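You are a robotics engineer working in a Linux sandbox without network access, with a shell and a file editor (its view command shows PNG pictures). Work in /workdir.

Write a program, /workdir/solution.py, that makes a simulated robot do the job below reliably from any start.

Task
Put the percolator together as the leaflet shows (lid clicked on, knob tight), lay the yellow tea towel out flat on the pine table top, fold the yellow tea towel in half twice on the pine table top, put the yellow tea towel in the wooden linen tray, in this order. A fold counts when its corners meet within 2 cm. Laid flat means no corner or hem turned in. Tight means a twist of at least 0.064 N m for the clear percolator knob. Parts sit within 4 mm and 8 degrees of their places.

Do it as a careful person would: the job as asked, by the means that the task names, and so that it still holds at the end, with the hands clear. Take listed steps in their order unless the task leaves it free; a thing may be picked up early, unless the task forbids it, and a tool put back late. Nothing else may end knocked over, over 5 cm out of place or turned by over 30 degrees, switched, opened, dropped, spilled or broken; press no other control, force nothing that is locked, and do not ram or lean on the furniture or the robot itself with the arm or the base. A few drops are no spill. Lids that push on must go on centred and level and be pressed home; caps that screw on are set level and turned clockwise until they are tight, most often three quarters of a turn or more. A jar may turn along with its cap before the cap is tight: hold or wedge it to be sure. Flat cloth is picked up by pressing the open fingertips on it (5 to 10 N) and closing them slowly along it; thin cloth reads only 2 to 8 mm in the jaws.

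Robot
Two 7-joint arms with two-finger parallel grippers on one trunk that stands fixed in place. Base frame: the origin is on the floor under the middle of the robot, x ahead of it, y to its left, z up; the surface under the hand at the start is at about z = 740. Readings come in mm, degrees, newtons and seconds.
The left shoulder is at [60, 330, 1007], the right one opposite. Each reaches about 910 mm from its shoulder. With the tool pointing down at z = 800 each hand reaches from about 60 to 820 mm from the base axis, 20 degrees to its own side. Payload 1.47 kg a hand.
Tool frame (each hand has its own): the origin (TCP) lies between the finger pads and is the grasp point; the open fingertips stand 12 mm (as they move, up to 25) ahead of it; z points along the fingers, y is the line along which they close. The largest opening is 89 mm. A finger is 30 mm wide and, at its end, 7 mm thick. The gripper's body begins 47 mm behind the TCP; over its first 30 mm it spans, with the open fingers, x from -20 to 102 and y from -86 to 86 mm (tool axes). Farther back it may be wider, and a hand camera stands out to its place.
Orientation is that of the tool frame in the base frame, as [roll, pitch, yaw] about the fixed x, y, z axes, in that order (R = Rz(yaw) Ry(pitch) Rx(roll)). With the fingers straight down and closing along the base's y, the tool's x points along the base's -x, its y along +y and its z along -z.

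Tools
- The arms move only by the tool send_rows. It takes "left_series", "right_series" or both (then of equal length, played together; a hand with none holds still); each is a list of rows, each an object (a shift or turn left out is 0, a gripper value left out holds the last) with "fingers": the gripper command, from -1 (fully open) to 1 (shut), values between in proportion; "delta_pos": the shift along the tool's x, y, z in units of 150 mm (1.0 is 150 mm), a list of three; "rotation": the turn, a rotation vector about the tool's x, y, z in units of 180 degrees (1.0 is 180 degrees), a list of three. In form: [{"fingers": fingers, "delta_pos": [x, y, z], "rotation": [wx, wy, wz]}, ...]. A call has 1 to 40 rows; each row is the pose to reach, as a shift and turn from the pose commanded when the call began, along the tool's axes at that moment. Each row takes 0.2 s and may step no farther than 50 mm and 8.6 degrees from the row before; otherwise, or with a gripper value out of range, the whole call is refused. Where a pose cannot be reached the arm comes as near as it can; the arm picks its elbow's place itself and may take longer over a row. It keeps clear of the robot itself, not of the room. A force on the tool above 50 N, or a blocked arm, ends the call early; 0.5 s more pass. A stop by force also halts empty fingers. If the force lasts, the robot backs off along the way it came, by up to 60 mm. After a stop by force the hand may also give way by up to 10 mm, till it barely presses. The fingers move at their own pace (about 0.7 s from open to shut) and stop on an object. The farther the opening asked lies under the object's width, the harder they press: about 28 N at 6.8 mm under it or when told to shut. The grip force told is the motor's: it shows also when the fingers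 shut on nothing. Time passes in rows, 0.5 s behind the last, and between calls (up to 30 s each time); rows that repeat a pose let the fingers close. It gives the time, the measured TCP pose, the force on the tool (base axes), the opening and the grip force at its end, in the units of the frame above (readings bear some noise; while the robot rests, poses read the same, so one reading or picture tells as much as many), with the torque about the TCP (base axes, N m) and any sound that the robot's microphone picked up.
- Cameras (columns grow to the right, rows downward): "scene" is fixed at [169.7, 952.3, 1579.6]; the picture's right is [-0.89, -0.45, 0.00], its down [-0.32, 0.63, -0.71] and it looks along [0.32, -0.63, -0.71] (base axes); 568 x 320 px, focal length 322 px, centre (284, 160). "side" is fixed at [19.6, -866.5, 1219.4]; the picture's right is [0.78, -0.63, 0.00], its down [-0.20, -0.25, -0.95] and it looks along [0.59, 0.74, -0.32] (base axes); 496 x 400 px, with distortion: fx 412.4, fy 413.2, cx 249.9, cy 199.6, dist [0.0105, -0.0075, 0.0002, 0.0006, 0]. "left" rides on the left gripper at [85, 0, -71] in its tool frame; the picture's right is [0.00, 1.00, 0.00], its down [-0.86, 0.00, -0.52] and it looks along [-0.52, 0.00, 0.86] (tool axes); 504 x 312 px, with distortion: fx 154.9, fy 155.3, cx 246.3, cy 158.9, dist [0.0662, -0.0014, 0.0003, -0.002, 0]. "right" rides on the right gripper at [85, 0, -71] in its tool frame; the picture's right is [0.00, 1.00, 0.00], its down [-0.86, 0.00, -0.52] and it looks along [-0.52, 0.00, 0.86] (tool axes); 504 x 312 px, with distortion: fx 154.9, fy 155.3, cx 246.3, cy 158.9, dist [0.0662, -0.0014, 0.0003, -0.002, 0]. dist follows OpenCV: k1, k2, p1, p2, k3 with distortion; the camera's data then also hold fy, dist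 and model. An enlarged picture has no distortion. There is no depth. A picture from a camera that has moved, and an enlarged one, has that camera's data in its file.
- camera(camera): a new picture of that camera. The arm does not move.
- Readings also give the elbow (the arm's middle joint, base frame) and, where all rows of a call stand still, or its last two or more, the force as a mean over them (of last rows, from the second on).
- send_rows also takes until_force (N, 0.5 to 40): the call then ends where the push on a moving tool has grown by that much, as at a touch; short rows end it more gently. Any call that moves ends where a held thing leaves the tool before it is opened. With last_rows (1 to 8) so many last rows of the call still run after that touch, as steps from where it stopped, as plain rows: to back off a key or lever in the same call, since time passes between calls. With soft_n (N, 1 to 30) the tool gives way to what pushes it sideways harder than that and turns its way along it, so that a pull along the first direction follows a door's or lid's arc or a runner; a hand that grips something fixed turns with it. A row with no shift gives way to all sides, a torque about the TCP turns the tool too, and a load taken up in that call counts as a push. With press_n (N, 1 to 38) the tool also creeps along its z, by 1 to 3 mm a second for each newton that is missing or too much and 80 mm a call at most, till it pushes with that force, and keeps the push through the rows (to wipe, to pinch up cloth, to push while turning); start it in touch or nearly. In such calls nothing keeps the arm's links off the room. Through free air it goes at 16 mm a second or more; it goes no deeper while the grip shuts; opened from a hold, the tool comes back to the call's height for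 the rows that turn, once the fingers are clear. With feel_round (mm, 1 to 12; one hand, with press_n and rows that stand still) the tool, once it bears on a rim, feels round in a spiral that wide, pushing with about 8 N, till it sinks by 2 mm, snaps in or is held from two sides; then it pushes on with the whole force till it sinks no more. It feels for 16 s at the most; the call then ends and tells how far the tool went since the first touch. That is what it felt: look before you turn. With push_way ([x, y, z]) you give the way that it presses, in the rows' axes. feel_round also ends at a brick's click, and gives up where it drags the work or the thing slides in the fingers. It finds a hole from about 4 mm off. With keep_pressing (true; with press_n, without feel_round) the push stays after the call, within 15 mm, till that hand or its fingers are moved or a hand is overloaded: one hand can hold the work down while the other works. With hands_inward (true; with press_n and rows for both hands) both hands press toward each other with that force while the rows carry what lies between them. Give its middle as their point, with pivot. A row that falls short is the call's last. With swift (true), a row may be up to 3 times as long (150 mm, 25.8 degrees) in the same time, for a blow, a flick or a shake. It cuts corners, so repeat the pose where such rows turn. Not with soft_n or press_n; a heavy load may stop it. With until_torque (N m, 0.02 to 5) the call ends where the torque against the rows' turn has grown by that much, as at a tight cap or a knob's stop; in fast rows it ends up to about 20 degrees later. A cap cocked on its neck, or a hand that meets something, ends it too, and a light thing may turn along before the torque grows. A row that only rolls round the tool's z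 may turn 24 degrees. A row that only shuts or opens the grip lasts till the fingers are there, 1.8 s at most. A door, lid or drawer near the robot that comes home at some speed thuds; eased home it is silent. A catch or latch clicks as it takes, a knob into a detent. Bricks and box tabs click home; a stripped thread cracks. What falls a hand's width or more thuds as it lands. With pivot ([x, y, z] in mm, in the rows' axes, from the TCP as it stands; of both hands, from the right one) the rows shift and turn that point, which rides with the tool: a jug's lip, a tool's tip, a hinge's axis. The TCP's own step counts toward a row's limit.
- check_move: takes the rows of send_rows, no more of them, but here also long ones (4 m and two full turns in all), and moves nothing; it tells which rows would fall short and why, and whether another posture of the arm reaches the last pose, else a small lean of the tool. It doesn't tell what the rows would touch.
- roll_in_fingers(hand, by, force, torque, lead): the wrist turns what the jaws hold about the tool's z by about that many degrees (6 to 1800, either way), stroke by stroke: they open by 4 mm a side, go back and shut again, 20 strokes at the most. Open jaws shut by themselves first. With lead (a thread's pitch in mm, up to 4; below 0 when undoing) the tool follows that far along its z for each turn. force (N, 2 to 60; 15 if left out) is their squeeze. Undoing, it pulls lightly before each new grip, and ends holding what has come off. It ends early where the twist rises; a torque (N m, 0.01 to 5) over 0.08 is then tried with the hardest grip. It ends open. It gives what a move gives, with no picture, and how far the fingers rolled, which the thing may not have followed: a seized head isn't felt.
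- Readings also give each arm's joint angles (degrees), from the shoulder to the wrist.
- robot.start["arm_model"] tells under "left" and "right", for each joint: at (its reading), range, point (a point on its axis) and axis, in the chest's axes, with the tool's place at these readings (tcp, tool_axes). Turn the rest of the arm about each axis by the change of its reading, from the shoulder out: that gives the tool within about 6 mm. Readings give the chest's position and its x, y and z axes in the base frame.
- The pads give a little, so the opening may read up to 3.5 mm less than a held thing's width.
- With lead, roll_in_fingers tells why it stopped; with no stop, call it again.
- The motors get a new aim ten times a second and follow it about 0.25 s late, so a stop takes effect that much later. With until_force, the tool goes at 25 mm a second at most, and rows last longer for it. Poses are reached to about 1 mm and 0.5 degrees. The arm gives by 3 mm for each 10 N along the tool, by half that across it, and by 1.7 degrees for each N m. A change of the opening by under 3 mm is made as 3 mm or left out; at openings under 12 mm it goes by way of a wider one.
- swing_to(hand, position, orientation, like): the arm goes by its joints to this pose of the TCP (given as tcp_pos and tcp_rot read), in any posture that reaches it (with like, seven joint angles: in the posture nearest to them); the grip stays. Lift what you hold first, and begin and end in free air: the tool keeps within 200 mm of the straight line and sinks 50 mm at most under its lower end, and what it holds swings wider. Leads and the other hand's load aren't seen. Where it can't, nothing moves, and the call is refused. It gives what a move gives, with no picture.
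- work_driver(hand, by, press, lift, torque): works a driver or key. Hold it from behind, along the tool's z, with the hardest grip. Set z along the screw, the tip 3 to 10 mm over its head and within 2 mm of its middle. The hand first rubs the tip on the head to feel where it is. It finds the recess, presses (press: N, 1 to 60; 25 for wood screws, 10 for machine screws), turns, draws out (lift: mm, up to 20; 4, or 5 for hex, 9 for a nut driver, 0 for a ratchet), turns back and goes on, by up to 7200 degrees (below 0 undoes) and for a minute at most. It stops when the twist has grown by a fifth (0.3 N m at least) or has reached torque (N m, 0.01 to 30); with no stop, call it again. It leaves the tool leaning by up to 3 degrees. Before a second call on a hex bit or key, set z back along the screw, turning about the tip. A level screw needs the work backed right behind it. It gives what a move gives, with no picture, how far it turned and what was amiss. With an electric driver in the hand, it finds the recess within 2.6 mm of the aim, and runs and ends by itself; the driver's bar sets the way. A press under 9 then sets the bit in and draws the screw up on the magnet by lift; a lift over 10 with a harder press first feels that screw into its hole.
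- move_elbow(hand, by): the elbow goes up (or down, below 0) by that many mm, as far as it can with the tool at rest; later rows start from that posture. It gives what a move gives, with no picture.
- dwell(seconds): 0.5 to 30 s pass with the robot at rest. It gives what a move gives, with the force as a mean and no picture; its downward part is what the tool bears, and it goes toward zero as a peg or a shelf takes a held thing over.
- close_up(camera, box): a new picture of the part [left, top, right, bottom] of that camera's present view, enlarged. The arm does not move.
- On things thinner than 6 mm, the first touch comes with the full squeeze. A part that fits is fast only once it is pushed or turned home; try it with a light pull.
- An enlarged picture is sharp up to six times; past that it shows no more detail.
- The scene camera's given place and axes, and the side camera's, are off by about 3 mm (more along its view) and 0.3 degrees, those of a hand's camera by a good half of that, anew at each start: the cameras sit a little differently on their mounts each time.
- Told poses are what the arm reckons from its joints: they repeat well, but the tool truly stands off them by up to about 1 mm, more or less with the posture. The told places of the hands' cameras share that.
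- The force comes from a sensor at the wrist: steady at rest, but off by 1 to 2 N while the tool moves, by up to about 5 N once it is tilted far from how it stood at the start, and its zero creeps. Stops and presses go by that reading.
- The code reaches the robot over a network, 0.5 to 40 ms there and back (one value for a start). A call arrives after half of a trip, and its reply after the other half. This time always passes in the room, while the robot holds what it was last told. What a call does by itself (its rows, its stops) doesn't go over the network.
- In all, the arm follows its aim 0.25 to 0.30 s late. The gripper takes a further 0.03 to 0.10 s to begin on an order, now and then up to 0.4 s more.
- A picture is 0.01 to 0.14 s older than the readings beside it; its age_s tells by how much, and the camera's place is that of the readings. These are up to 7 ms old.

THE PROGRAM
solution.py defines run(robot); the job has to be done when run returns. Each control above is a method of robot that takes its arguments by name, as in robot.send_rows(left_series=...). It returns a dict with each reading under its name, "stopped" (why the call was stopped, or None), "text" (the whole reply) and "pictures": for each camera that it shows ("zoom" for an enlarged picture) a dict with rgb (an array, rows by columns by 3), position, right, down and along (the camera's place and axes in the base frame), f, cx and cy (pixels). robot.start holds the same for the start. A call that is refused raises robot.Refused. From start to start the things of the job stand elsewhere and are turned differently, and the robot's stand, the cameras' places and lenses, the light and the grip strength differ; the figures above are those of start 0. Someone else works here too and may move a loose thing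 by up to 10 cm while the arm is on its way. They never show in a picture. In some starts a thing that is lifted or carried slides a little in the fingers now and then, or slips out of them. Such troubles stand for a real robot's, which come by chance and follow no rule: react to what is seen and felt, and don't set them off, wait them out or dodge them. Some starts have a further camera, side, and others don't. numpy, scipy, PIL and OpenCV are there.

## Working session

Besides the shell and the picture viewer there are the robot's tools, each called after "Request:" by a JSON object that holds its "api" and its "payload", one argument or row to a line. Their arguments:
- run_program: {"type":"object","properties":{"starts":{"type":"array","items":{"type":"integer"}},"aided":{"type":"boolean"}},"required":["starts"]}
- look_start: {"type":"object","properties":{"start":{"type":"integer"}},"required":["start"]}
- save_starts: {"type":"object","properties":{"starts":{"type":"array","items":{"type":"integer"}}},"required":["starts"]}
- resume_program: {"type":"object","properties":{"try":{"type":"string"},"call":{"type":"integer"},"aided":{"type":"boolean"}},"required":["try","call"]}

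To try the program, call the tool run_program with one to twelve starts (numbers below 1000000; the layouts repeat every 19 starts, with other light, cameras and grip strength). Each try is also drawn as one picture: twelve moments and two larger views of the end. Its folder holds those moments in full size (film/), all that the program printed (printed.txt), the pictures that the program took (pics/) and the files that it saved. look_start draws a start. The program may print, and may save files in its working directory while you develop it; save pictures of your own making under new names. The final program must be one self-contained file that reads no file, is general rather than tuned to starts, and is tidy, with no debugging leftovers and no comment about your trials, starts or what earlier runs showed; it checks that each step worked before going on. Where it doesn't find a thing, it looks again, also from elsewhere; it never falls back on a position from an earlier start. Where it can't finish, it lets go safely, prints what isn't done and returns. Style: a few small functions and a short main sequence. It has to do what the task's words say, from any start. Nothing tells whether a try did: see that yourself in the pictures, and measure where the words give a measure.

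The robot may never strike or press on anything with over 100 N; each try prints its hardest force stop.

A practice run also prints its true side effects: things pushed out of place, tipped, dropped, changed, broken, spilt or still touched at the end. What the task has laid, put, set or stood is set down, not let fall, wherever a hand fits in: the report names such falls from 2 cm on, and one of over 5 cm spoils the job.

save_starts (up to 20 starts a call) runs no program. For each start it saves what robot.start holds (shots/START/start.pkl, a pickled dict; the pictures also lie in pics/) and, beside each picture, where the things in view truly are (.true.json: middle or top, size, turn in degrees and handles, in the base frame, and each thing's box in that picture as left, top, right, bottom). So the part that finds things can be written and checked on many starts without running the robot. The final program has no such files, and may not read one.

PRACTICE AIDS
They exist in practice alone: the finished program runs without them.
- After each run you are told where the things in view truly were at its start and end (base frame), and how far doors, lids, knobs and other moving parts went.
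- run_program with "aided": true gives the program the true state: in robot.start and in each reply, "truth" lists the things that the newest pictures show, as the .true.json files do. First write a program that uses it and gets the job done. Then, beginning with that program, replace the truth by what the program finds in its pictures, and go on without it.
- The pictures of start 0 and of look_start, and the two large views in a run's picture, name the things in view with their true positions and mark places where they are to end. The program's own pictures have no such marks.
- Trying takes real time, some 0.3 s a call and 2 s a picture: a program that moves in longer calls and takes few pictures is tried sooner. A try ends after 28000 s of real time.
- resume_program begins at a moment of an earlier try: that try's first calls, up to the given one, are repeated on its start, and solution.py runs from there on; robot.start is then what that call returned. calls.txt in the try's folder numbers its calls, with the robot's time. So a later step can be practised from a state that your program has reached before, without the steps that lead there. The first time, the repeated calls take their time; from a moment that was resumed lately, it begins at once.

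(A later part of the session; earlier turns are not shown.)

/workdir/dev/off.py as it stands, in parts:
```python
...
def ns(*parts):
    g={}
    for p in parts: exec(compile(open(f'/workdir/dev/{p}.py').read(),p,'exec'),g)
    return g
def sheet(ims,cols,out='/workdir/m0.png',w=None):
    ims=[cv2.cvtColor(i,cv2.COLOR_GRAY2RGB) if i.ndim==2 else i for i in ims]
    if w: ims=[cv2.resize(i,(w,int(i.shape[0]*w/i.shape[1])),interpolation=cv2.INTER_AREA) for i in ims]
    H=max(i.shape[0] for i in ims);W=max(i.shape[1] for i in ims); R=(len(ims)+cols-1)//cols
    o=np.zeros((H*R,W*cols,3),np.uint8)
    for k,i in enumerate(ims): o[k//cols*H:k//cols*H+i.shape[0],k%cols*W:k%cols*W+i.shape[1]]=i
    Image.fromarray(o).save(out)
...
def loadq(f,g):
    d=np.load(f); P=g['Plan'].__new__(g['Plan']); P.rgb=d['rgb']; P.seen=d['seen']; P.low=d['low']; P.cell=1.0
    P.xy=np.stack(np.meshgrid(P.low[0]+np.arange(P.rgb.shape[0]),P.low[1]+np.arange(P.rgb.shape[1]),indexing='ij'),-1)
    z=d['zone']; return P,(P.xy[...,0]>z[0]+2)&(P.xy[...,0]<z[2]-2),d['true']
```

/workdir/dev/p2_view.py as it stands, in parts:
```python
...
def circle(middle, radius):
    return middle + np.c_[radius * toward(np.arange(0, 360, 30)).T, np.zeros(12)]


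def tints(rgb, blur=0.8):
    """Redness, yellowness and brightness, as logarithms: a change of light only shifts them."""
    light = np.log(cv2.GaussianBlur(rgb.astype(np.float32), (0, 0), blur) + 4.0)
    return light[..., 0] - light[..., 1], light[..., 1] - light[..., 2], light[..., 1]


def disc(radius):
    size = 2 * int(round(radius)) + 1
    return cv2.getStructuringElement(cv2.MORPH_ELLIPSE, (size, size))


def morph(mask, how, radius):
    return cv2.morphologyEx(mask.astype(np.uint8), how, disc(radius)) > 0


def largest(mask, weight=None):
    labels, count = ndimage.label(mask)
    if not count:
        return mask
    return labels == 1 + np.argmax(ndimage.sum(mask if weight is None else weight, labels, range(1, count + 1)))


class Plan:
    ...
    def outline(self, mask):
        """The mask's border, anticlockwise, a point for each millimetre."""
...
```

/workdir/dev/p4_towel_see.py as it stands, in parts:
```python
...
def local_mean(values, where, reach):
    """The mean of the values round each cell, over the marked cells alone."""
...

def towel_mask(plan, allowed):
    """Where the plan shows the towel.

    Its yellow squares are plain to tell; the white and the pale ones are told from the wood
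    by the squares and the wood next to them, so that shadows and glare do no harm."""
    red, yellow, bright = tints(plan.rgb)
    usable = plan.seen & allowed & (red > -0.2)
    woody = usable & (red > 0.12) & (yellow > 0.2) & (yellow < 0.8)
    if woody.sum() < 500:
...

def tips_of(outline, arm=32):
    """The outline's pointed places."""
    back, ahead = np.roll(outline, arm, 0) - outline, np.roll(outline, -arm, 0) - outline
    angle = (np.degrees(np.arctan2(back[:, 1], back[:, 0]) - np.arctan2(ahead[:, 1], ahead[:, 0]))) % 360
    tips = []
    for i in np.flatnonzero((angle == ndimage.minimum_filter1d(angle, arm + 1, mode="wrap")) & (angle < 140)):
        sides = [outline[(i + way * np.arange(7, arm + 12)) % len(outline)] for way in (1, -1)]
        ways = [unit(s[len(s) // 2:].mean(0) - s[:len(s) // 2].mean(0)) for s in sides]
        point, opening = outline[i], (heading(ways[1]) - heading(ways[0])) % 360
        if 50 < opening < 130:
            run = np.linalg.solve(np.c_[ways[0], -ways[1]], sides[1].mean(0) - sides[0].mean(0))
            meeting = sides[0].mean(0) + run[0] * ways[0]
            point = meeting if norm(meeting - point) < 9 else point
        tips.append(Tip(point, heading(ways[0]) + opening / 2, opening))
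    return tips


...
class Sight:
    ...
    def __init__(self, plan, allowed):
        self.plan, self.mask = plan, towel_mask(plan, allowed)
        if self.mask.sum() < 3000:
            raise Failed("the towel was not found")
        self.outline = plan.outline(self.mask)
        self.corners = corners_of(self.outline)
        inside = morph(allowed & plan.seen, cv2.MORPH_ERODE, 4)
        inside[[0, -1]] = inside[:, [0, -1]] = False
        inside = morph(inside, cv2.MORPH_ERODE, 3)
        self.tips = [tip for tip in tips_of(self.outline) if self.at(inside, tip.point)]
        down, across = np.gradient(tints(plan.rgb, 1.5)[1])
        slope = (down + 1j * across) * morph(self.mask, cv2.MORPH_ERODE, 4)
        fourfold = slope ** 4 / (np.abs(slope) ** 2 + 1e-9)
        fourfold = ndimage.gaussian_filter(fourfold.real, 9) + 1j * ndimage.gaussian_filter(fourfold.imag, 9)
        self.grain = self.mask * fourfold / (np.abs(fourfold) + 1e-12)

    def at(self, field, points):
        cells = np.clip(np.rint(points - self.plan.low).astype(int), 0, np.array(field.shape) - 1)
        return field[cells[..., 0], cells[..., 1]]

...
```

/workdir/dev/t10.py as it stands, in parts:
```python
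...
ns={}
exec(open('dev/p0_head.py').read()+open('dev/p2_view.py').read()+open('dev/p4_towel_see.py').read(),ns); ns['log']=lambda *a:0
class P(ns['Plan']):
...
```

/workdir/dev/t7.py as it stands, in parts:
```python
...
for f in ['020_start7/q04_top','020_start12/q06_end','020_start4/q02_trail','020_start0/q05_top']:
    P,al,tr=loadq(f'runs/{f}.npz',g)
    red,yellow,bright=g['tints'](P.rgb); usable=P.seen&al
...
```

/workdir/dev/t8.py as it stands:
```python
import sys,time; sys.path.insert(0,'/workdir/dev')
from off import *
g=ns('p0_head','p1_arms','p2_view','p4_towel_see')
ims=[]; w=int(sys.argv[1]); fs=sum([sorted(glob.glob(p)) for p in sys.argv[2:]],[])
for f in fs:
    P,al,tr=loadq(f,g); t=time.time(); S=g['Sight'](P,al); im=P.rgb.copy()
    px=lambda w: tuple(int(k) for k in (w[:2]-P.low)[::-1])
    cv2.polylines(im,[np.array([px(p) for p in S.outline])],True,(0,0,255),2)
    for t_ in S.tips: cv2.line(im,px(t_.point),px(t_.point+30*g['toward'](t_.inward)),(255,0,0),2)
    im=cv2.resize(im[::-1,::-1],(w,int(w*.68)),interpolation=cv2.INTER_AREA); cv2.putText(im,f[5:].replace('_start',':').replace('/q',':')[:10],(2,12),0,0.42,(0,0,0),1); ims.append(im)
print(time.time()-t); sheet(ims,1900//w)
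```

View /workdir/m0.png

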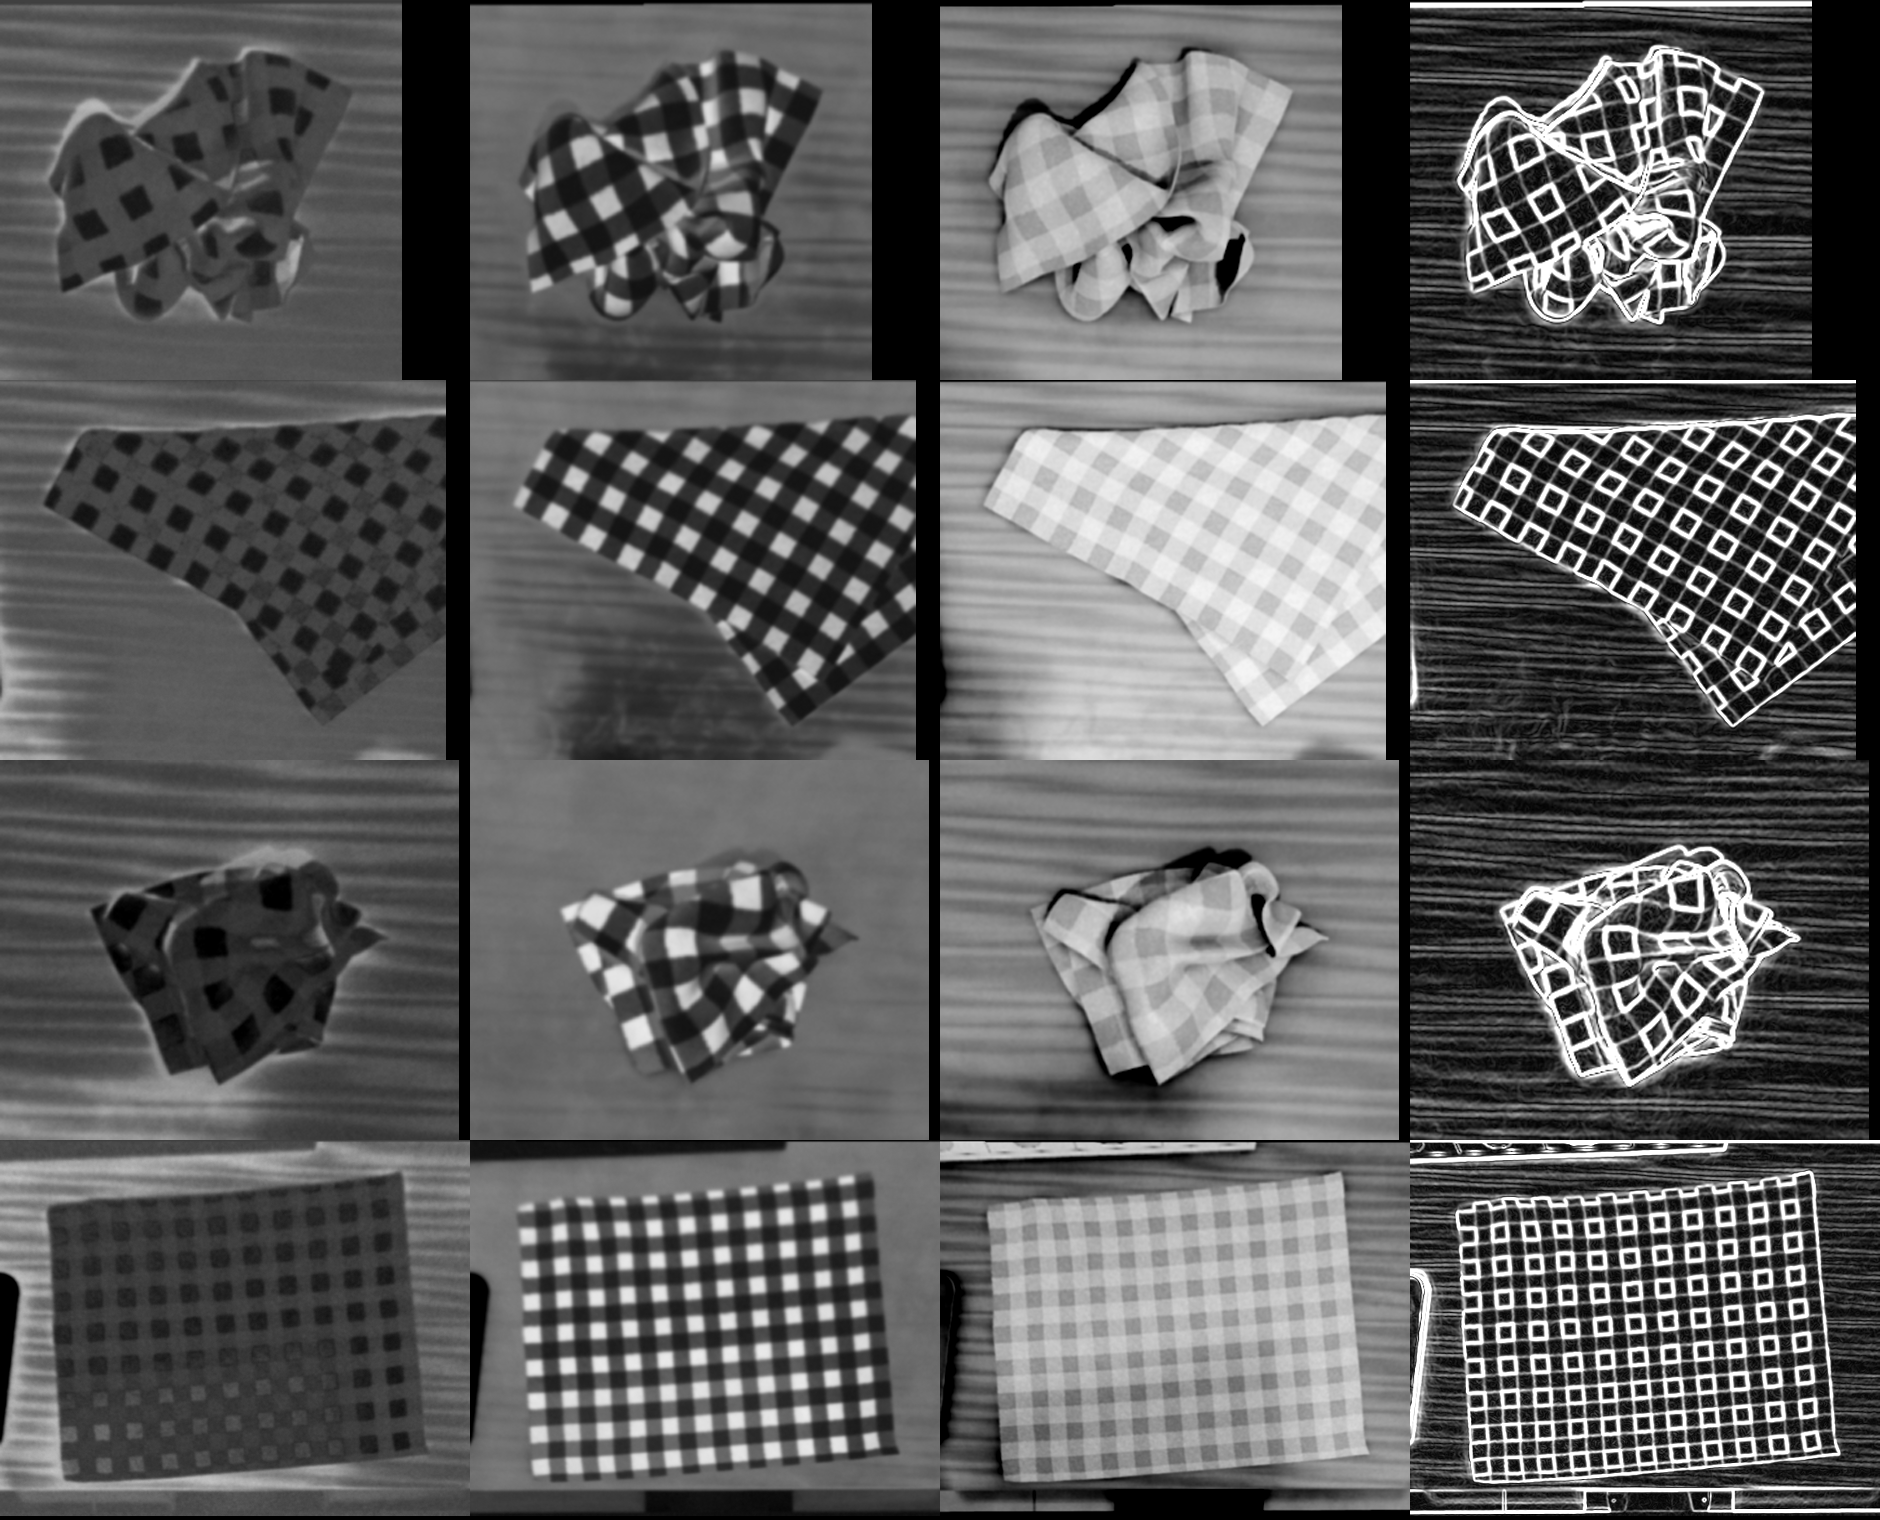

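```bash
cd /workdir; cp dev/p4_towel_see.py dev/old_p4.py; python3 - <<'E'
p='dev/p4_towel_see.py'; s=open(p).read()
a=s.index('def towel_mask'); b=s.index('def tips_of')
s=s[:a]+'''def sharpness(lab, wood):
    """How much the colour changes at each cell, measured against the grain of the wood."""
    slopes = np.dstack(np.gradient(lab, axis=(0, 1)))
    for _ in range(3):
        spread = np.cov(slopes[wood].T) + 0.008 * np.eye(6)
        sharp = np.sqrt(np.einsum("...i,ij,...j", slopes, np.linalg.inv(spread), slopes, optimize=True))
        wood = wood & (sharp < 4.5)
    return sharp


def towel_mask(plan, allowed):
    """Where the plan shows the towel: what lies round its yellow squares and is walled off from the wood."""
    lab = lab_of(plan.rgb)
    light, red, yellow = np.moveaxis(lab, -1, 0)
    usable = morph(plan.seen & allowed, cv2.MORPH_ERODE, 1)
    wood_yellow = np.median(yellow[usable & (red > np.percentile(red[usable], 80))])
    gold = usable & (yellow > wood_yellow + max(11.0, (np.percentile(yellow[usable], 99.7) - wood_yellow) / 2))
    gold = morph(gold & (red < 0.3 * yellow), cv2.MORPH_OPEN, 2)
    near = ndimage.distance_transform_edt(~gold) < 42
    bare = usable & ~morph(gold, cv2.MORPH_DILATE, 28) & (yellow > 0.4 * wood_yellow) & (red > -3)
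    if not gold.any() or bare.sum() < 500:
        return gold
    walls = morph(sharpness(lab, bare) > THR, cv2.MORPH_CLOSE, 1)
    rooms, _ = ndimage.label(~walls & usable & ~gold)
    wood = np.isin(rooms, rooms[~near & (rooms > 0)])
    wood_light, wood_red, wood_yellow = (local_mean(c, wood & (yellow > 0.3 * wood_yellow), 8) for c in (light, red, yellow))
    shade = (light < wood_light + 1) & (red > wood_red * np.minimum(light / wood_light, 1) - 2) & (yellow < wood_yellow + 6)
    mask = usable & near & ~wood & ~shade & (red > -0.3 * yellow - 6)
    mask = ndimage.binary_fill_holes(morph(morph(mask, cv2.MORPH_OPEN, 2), cv2.MORPH_CLOSE, 3))
    return morph(largest(morph(mask, cv2.MORPH_OPEN, 3), gold), cv2.MORPH_ERODE, 1)


THR = 7.0
'''+s[b:]
s=s.replace("down, across = np.gradient(tints(plan.rgb, 1.5)[1])","down, across = np.gradient(lab_of(plan.rgb, 1.5)[..., 2])")
open(p,'w').write(s)
p='dev/p2_view.py'; s=open(p).read()
a=s.index('def tints'); b=s.index('def disc')
s=s[:a]+'''def lab_of(rgb, blur=0.8):
    """Lightness, redness and yellowness."""
    return cv2.cvtColor(cv2.GaussianBlur(rgb.astype(np.float32) / 255.0, (0, 0), blur), cv2.COLOR_RGB2Lab)


'''+s[b:]
open(p,'w').write(s)
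E
grep -n "tints" dev/p[0-9]*.py; ls runs/*/q*.npz | wc -l; for r in $(ls runs | cut -c1-3 | sort -u); do echo -n "$r:$(ls runs/${r}_*/q*.npz 2>/dev/null | wc -l) "; done; echo; python3 dev/t8.py 310 'runs/040_start2/q*.npz' 'runs/040_start5/q*.npz' 'runs/040_start14/q*.npz' 'runs/040_start9/q0[1267]*.npz'
```

```text
212
002:0 003:0 004:0 005:0 006:0 007:0 008:0 009:0 010:0 011:0 012:0 013:0 014:0 015:0 016:0 017:0 018:17 019:0 020:24 021:3 022:2 023:2 024:0 025:4 026:1 027:0 028:0 029:0 030:0 031:0 032:0 033:0 034:0 035:1 036:1 037:6 038:3 039:55 040:93 
0.301846981048584
```

View /workdir/m0.png

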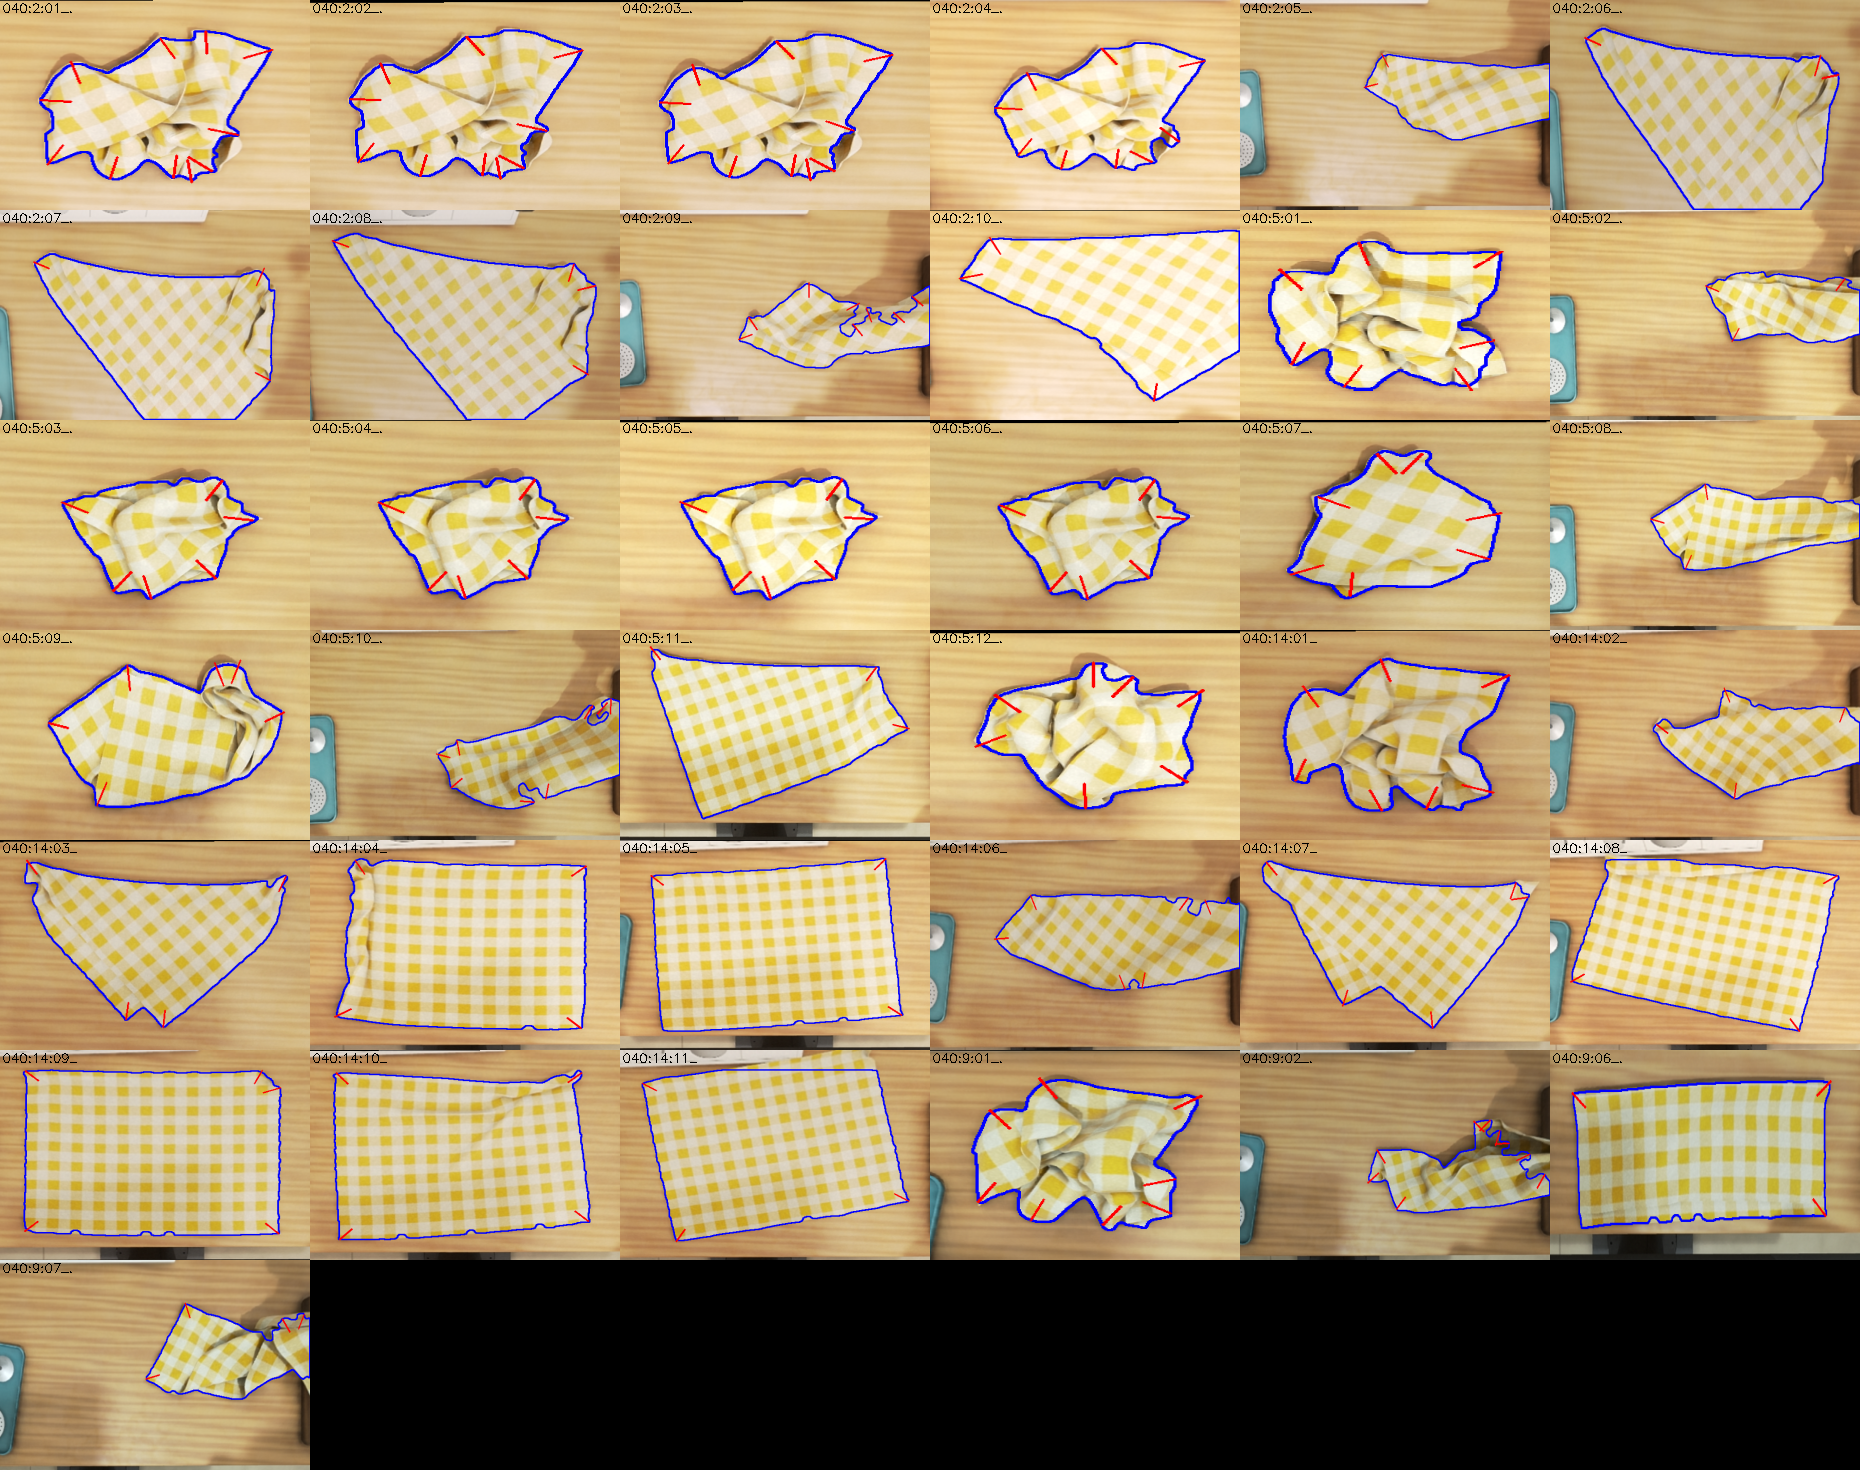

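```bash
cd /workdir; python3 - <<'E'
p='dev/p4_towel_see.py'; s=open(p).read()
s=s.replace("shade = (light < wood_light + 1) & (red > wood_red * np.minimum(light / wood_light, 1) - 2) & (yellow < wood_yellow + 6)",
"shade = (light < wood_light - DL) & (red * wood_yellow > (wood_red + DR) * yellow) & (yellow > 0.5 * wood_yellow * light / wood_light)")
s=s.replace("return morph(largest(morph(mask, cv2.MORPH_OPEN, 3), gold), cv2.MORPH_ERODE, 1)","return morph(morph(largest(morph(mask, cv2.MORPH_OPEN, 3), gold), cv2.MORPH_CLOSE, 11), cv2.MORPH_ERODE, 1)")
s=s.replace("THR = 7.0","THR = 7.0; DL = 2.0; DR = 0.0")
open(p,'w').write(s)
E
cat > dev/t10.py <<'E'
import sys; sys.path.insert(0,'/workdir/dev')
from off import *
from multiprocessing import Pool
g=ns('p0_head','p1_arms','p2_view','p4_towel_see'); g['log']=lambda *a:0
for a in sys.argv[2:]: exec(a,g)
def one(f):
    P,al,tr=loadq(f,g); out=[]
    try: S=g['Sight'](P,al)
    except Exception as e: return [('fail',f,0,None)]
    def crop(c,tag):
        im=P.rgb.copy(); q=np.clip((S.outline-P.low).round().astype(int)[::2],0,np.array(im.shape[:2])-1); im[q[:,0],q[:,1]]=(0,0,255)
        i,j=(c[:2]-P.low).astype(int); cv2.circle(im,(int(j),int(i)),2,(255,0,0),1)
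        im=cv2.resize(cv2.copyMakeBorder(im,50,50,50,50,0)[i:i+100,j:j+100][::-1,::-1],(186,186),interpolation=cv2.INTER_CUBIC); cv2.putText(im,f[5:].replace('_start',':').replace('/q',':')[:9]+tag,(2,12),0,0.42,(0,0,0),1); return im
    for c in tr:
        if c[2]>760 or not S.at(al&P.seen,c[:2]) or (c[:2]<P.low+5).any() or (c[:2]>P.low+P.seen.shape-5).any(): continue
        d=-cv2.pointPolygonTest(S.outline.astype(np.float32),c[:2].tolist(),True)
        out.append(('out',f,d,crop(c,' %d'%d) if d>9 else None))
    for t in S.tips:
        if t.angle<45 or t.angle>300: out.append(('spike',f,t.angle,crop(t.point,' a%d'%t.angle)))
    return out
fs=sorted(sum([glob.glob(x) for x in sys.argv[1].split()],[]))
R=sum(Pool(2).map(one,fs),[])
d=np.array([r[2] for r in R if r[0]=='out']); print(len(fs),'fail',[r[1] for r in R if r[0]=='fail'],'out>9',(d>9).sum(),'of',len(d),'median near',np.median(d[abs(d)<6]).round(2),'spikes',sum(r[0]=='spike' for r in R))
ims=[r[3] for r in R if r[3] is not None]
if ims: sheet(ims[-50:],10)
E
for o in "DR=2" "DR=-1" "THR=5.5" "DR=0"; do python3 dev/t10.py 'runs/0[34]*/q*.npz' $o; done
```

```text
159 fail [] out>9 8 of 539 median near -0.55 spikes 36
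159 fail [] out>9 10 of 539 median near 0.05 spikes 36
159 fail [] out>9 8 of 539 median near -0.39 spikes 30
159 fail [] out>9 10 of 539 median near -0.19 spikes 33
```

View /workdir/m0.png

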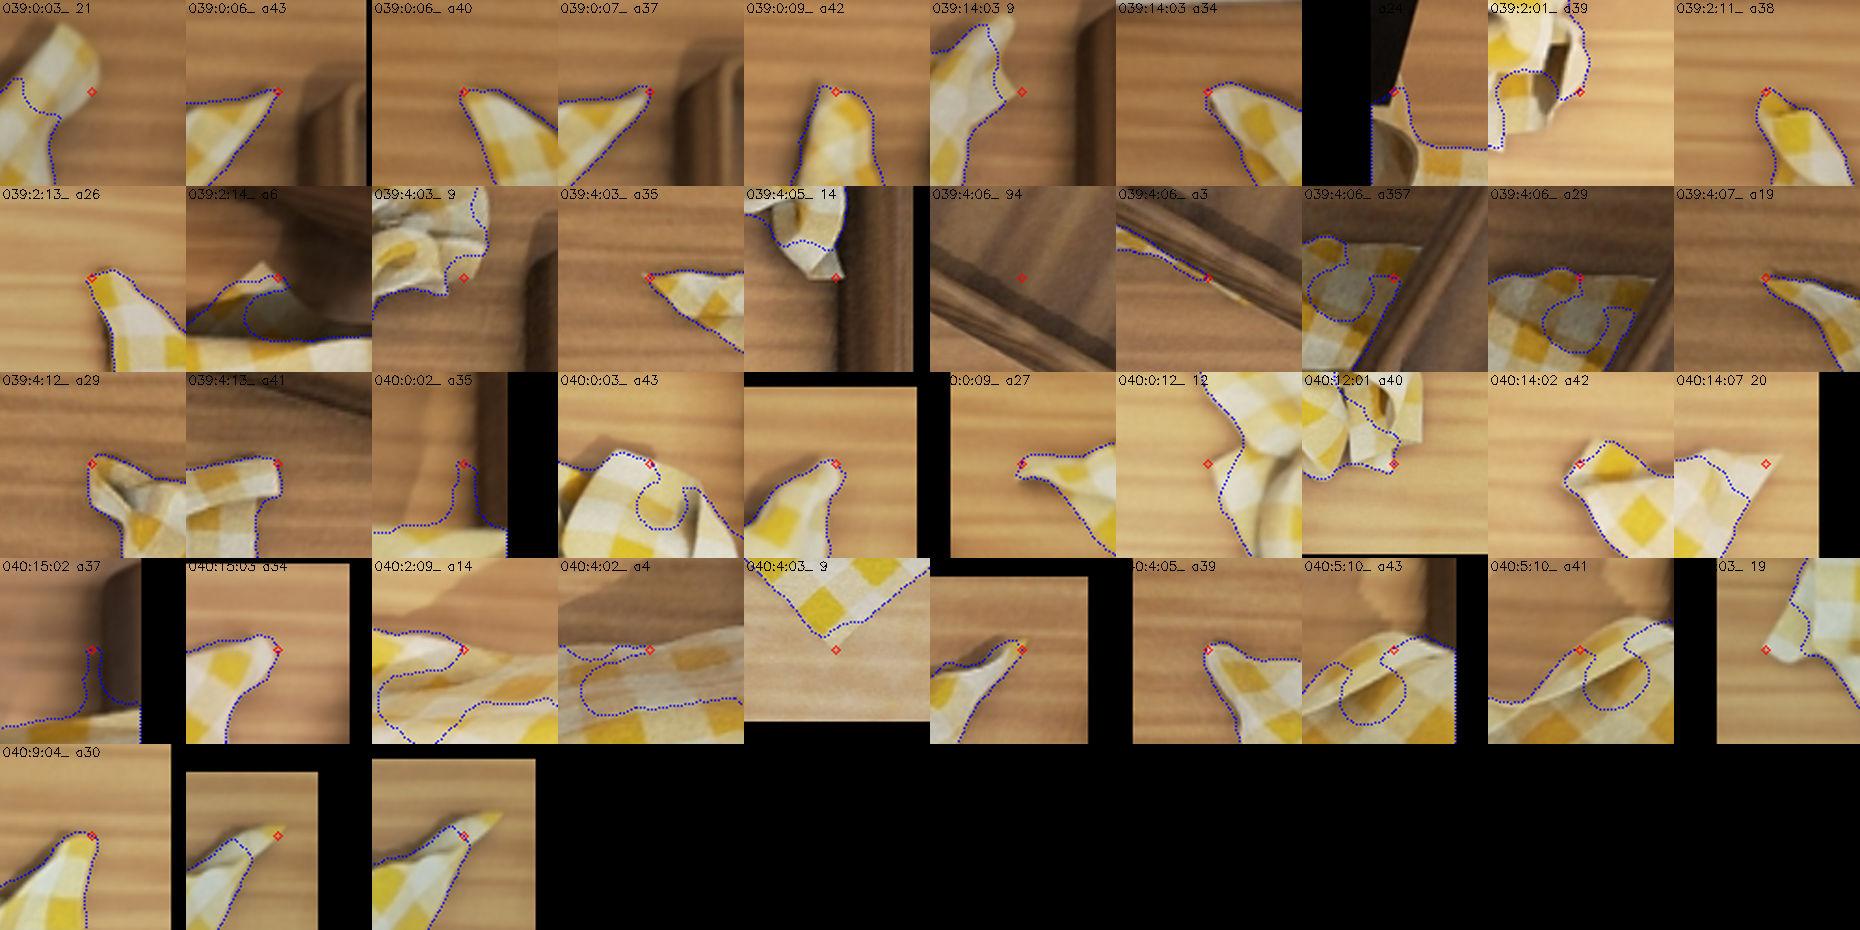

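```bash
cd /workdir; python3 - <<'E'
p='dev/p4_towel_see.py'; s=open(p).read()
a=s.index('def towel_mask'); b=s.index('def tips_of')
s=s[:a]+'''def towel_mask(plan, allowed):
    """Where the plan shows the towel: what lies round its yellow squares and is walled off from the wood."""
    lab = lab_of(plan.rgb)
    light, red, yellow = np.moveaxis(lab, -1, 0)
    usable = morph(plan.seen & allowed, cv2.MORPH_ERODE, 1)
    woody = usable & (red > np.percentile(red[usable], 80))
    red0, yellow0 = np.median(red[woody]), np.median(yellow[woody])
    gold = usable & (yellow > yellow0 + max(11.0, 0.4 * (np.percentile(yellow[usable], 99.7) - yellow0)))
    gold = morph(gold & (red < 0.3 * yellow), cv2.MORPH_OPEN, 2)
    far = ndimage.distance_transform_edt(~gold)
    bare = usable & (far > 30) & (yellow > 0.4 * yellow0) & (red > 0.4 * red0)
    if not gold.any() or bare.sum() < 500:
        return gold
    walls = morph(sharpness(lab, bare) > 6.0, cv2.MORPH_CLOSE, 1)
    rooms, _ = ndimage.label(~walls & usable & ~gold)
    wood = np.isin(rooms, rooms[(bare & (far > 38) | (far > 65)) & (rooms > 0)])
    light0, red0, yellow0 = (local_mean(c, wood & (yellow > 0.3 * yellow0), 8) for c in (light, red, yellow))
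    shade = (light < light0 - 2) & (red * yellow0 > (red0 + 1) * yellow)
    mask = morph(usable & (far < 65) & ~wood & ~shade & (red > -0.3 * yellow - 6), cv2.MORPH_OPEN, 2)
    mask = largest(morph(ndimage.binary_fill_holes(morph(mask, cv2.MORPH_CLOSE, 3)), cv2.MORPH_OPEN, 3), gold)
    return morph(morph(mask, cv2.MORPH_CLOSE, 11), cv2.MORPH_ERODE, 1)


'''+s[b:]
open(p,'w').write(s)
E
python3 dev/t10.py 'runs/0[1234]*/q*.npz'; python3 dev/t8.py 190 'runs/018*/q*.npz' 'runs/020*/q*.npz' 'runs/040_start0/q*.npz' 'runs/040_start5/q*.npz' 'runs/040_start9/q*.npz' 'runs/040_start15/q0[1-5]*.npz' 'runs/040_start14/q0[1-8]*.npz'
```

```text
212 fail [] out>9 2 of 721 median near -0.54 spikes 63
0.27751684188842773
```

View /workdir/m0.png

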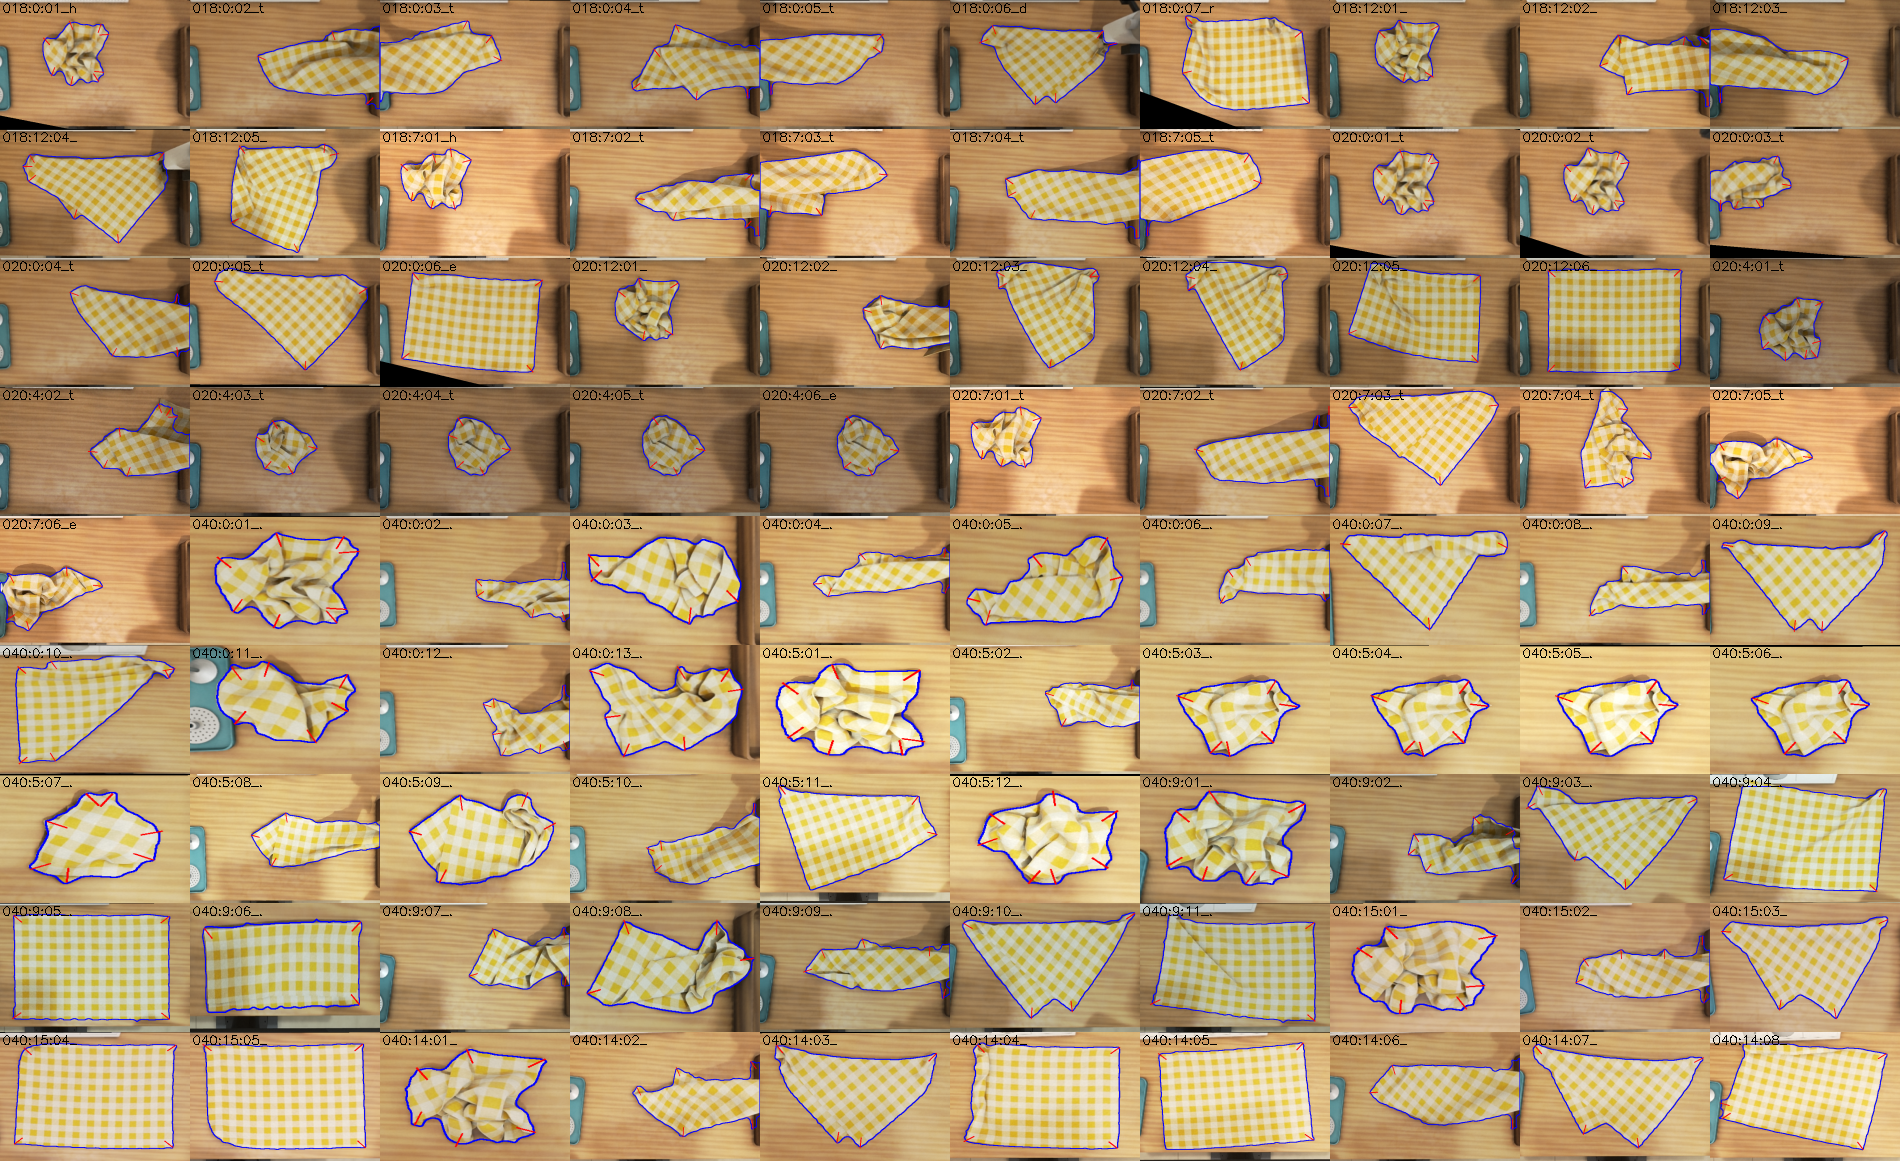

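```bash
cd /workdir; python3 - <<'E'
import sys; sys.path.insert(0,'dev')
from off import *
ims=[]
for f in ['040_start15/q03_','040_start15/q04_','040_start15/q05_','040_start15/q08_','040_start14/q08_','040_start14/q09_','040_start12/q05_','040_start9/q05_']:
    d=np.load(f'runs/{f}.npz'); 
    for c in d['true']:
        im=d['rgb'].copy(); i,j=(c[:2]-d['low']).astype(int); cv2.circle(im,(int(j),int(i)),2,(255,0,0),1)
        im=cv2.resize(cv2.copyMakeBorder(im,60,60,60,60,0)[i:i+120,j:j+120][::-1,::-1],(232,232),interpolation=cv2.INTER_CUBIC); cv2.putText(im,f[9:]+' z%d'%(c[2]-740),(2,12),0,0.45,(0,0,0),1); ims.append(im)
sheet(ims,8)
E
```

```text
(no output)
```

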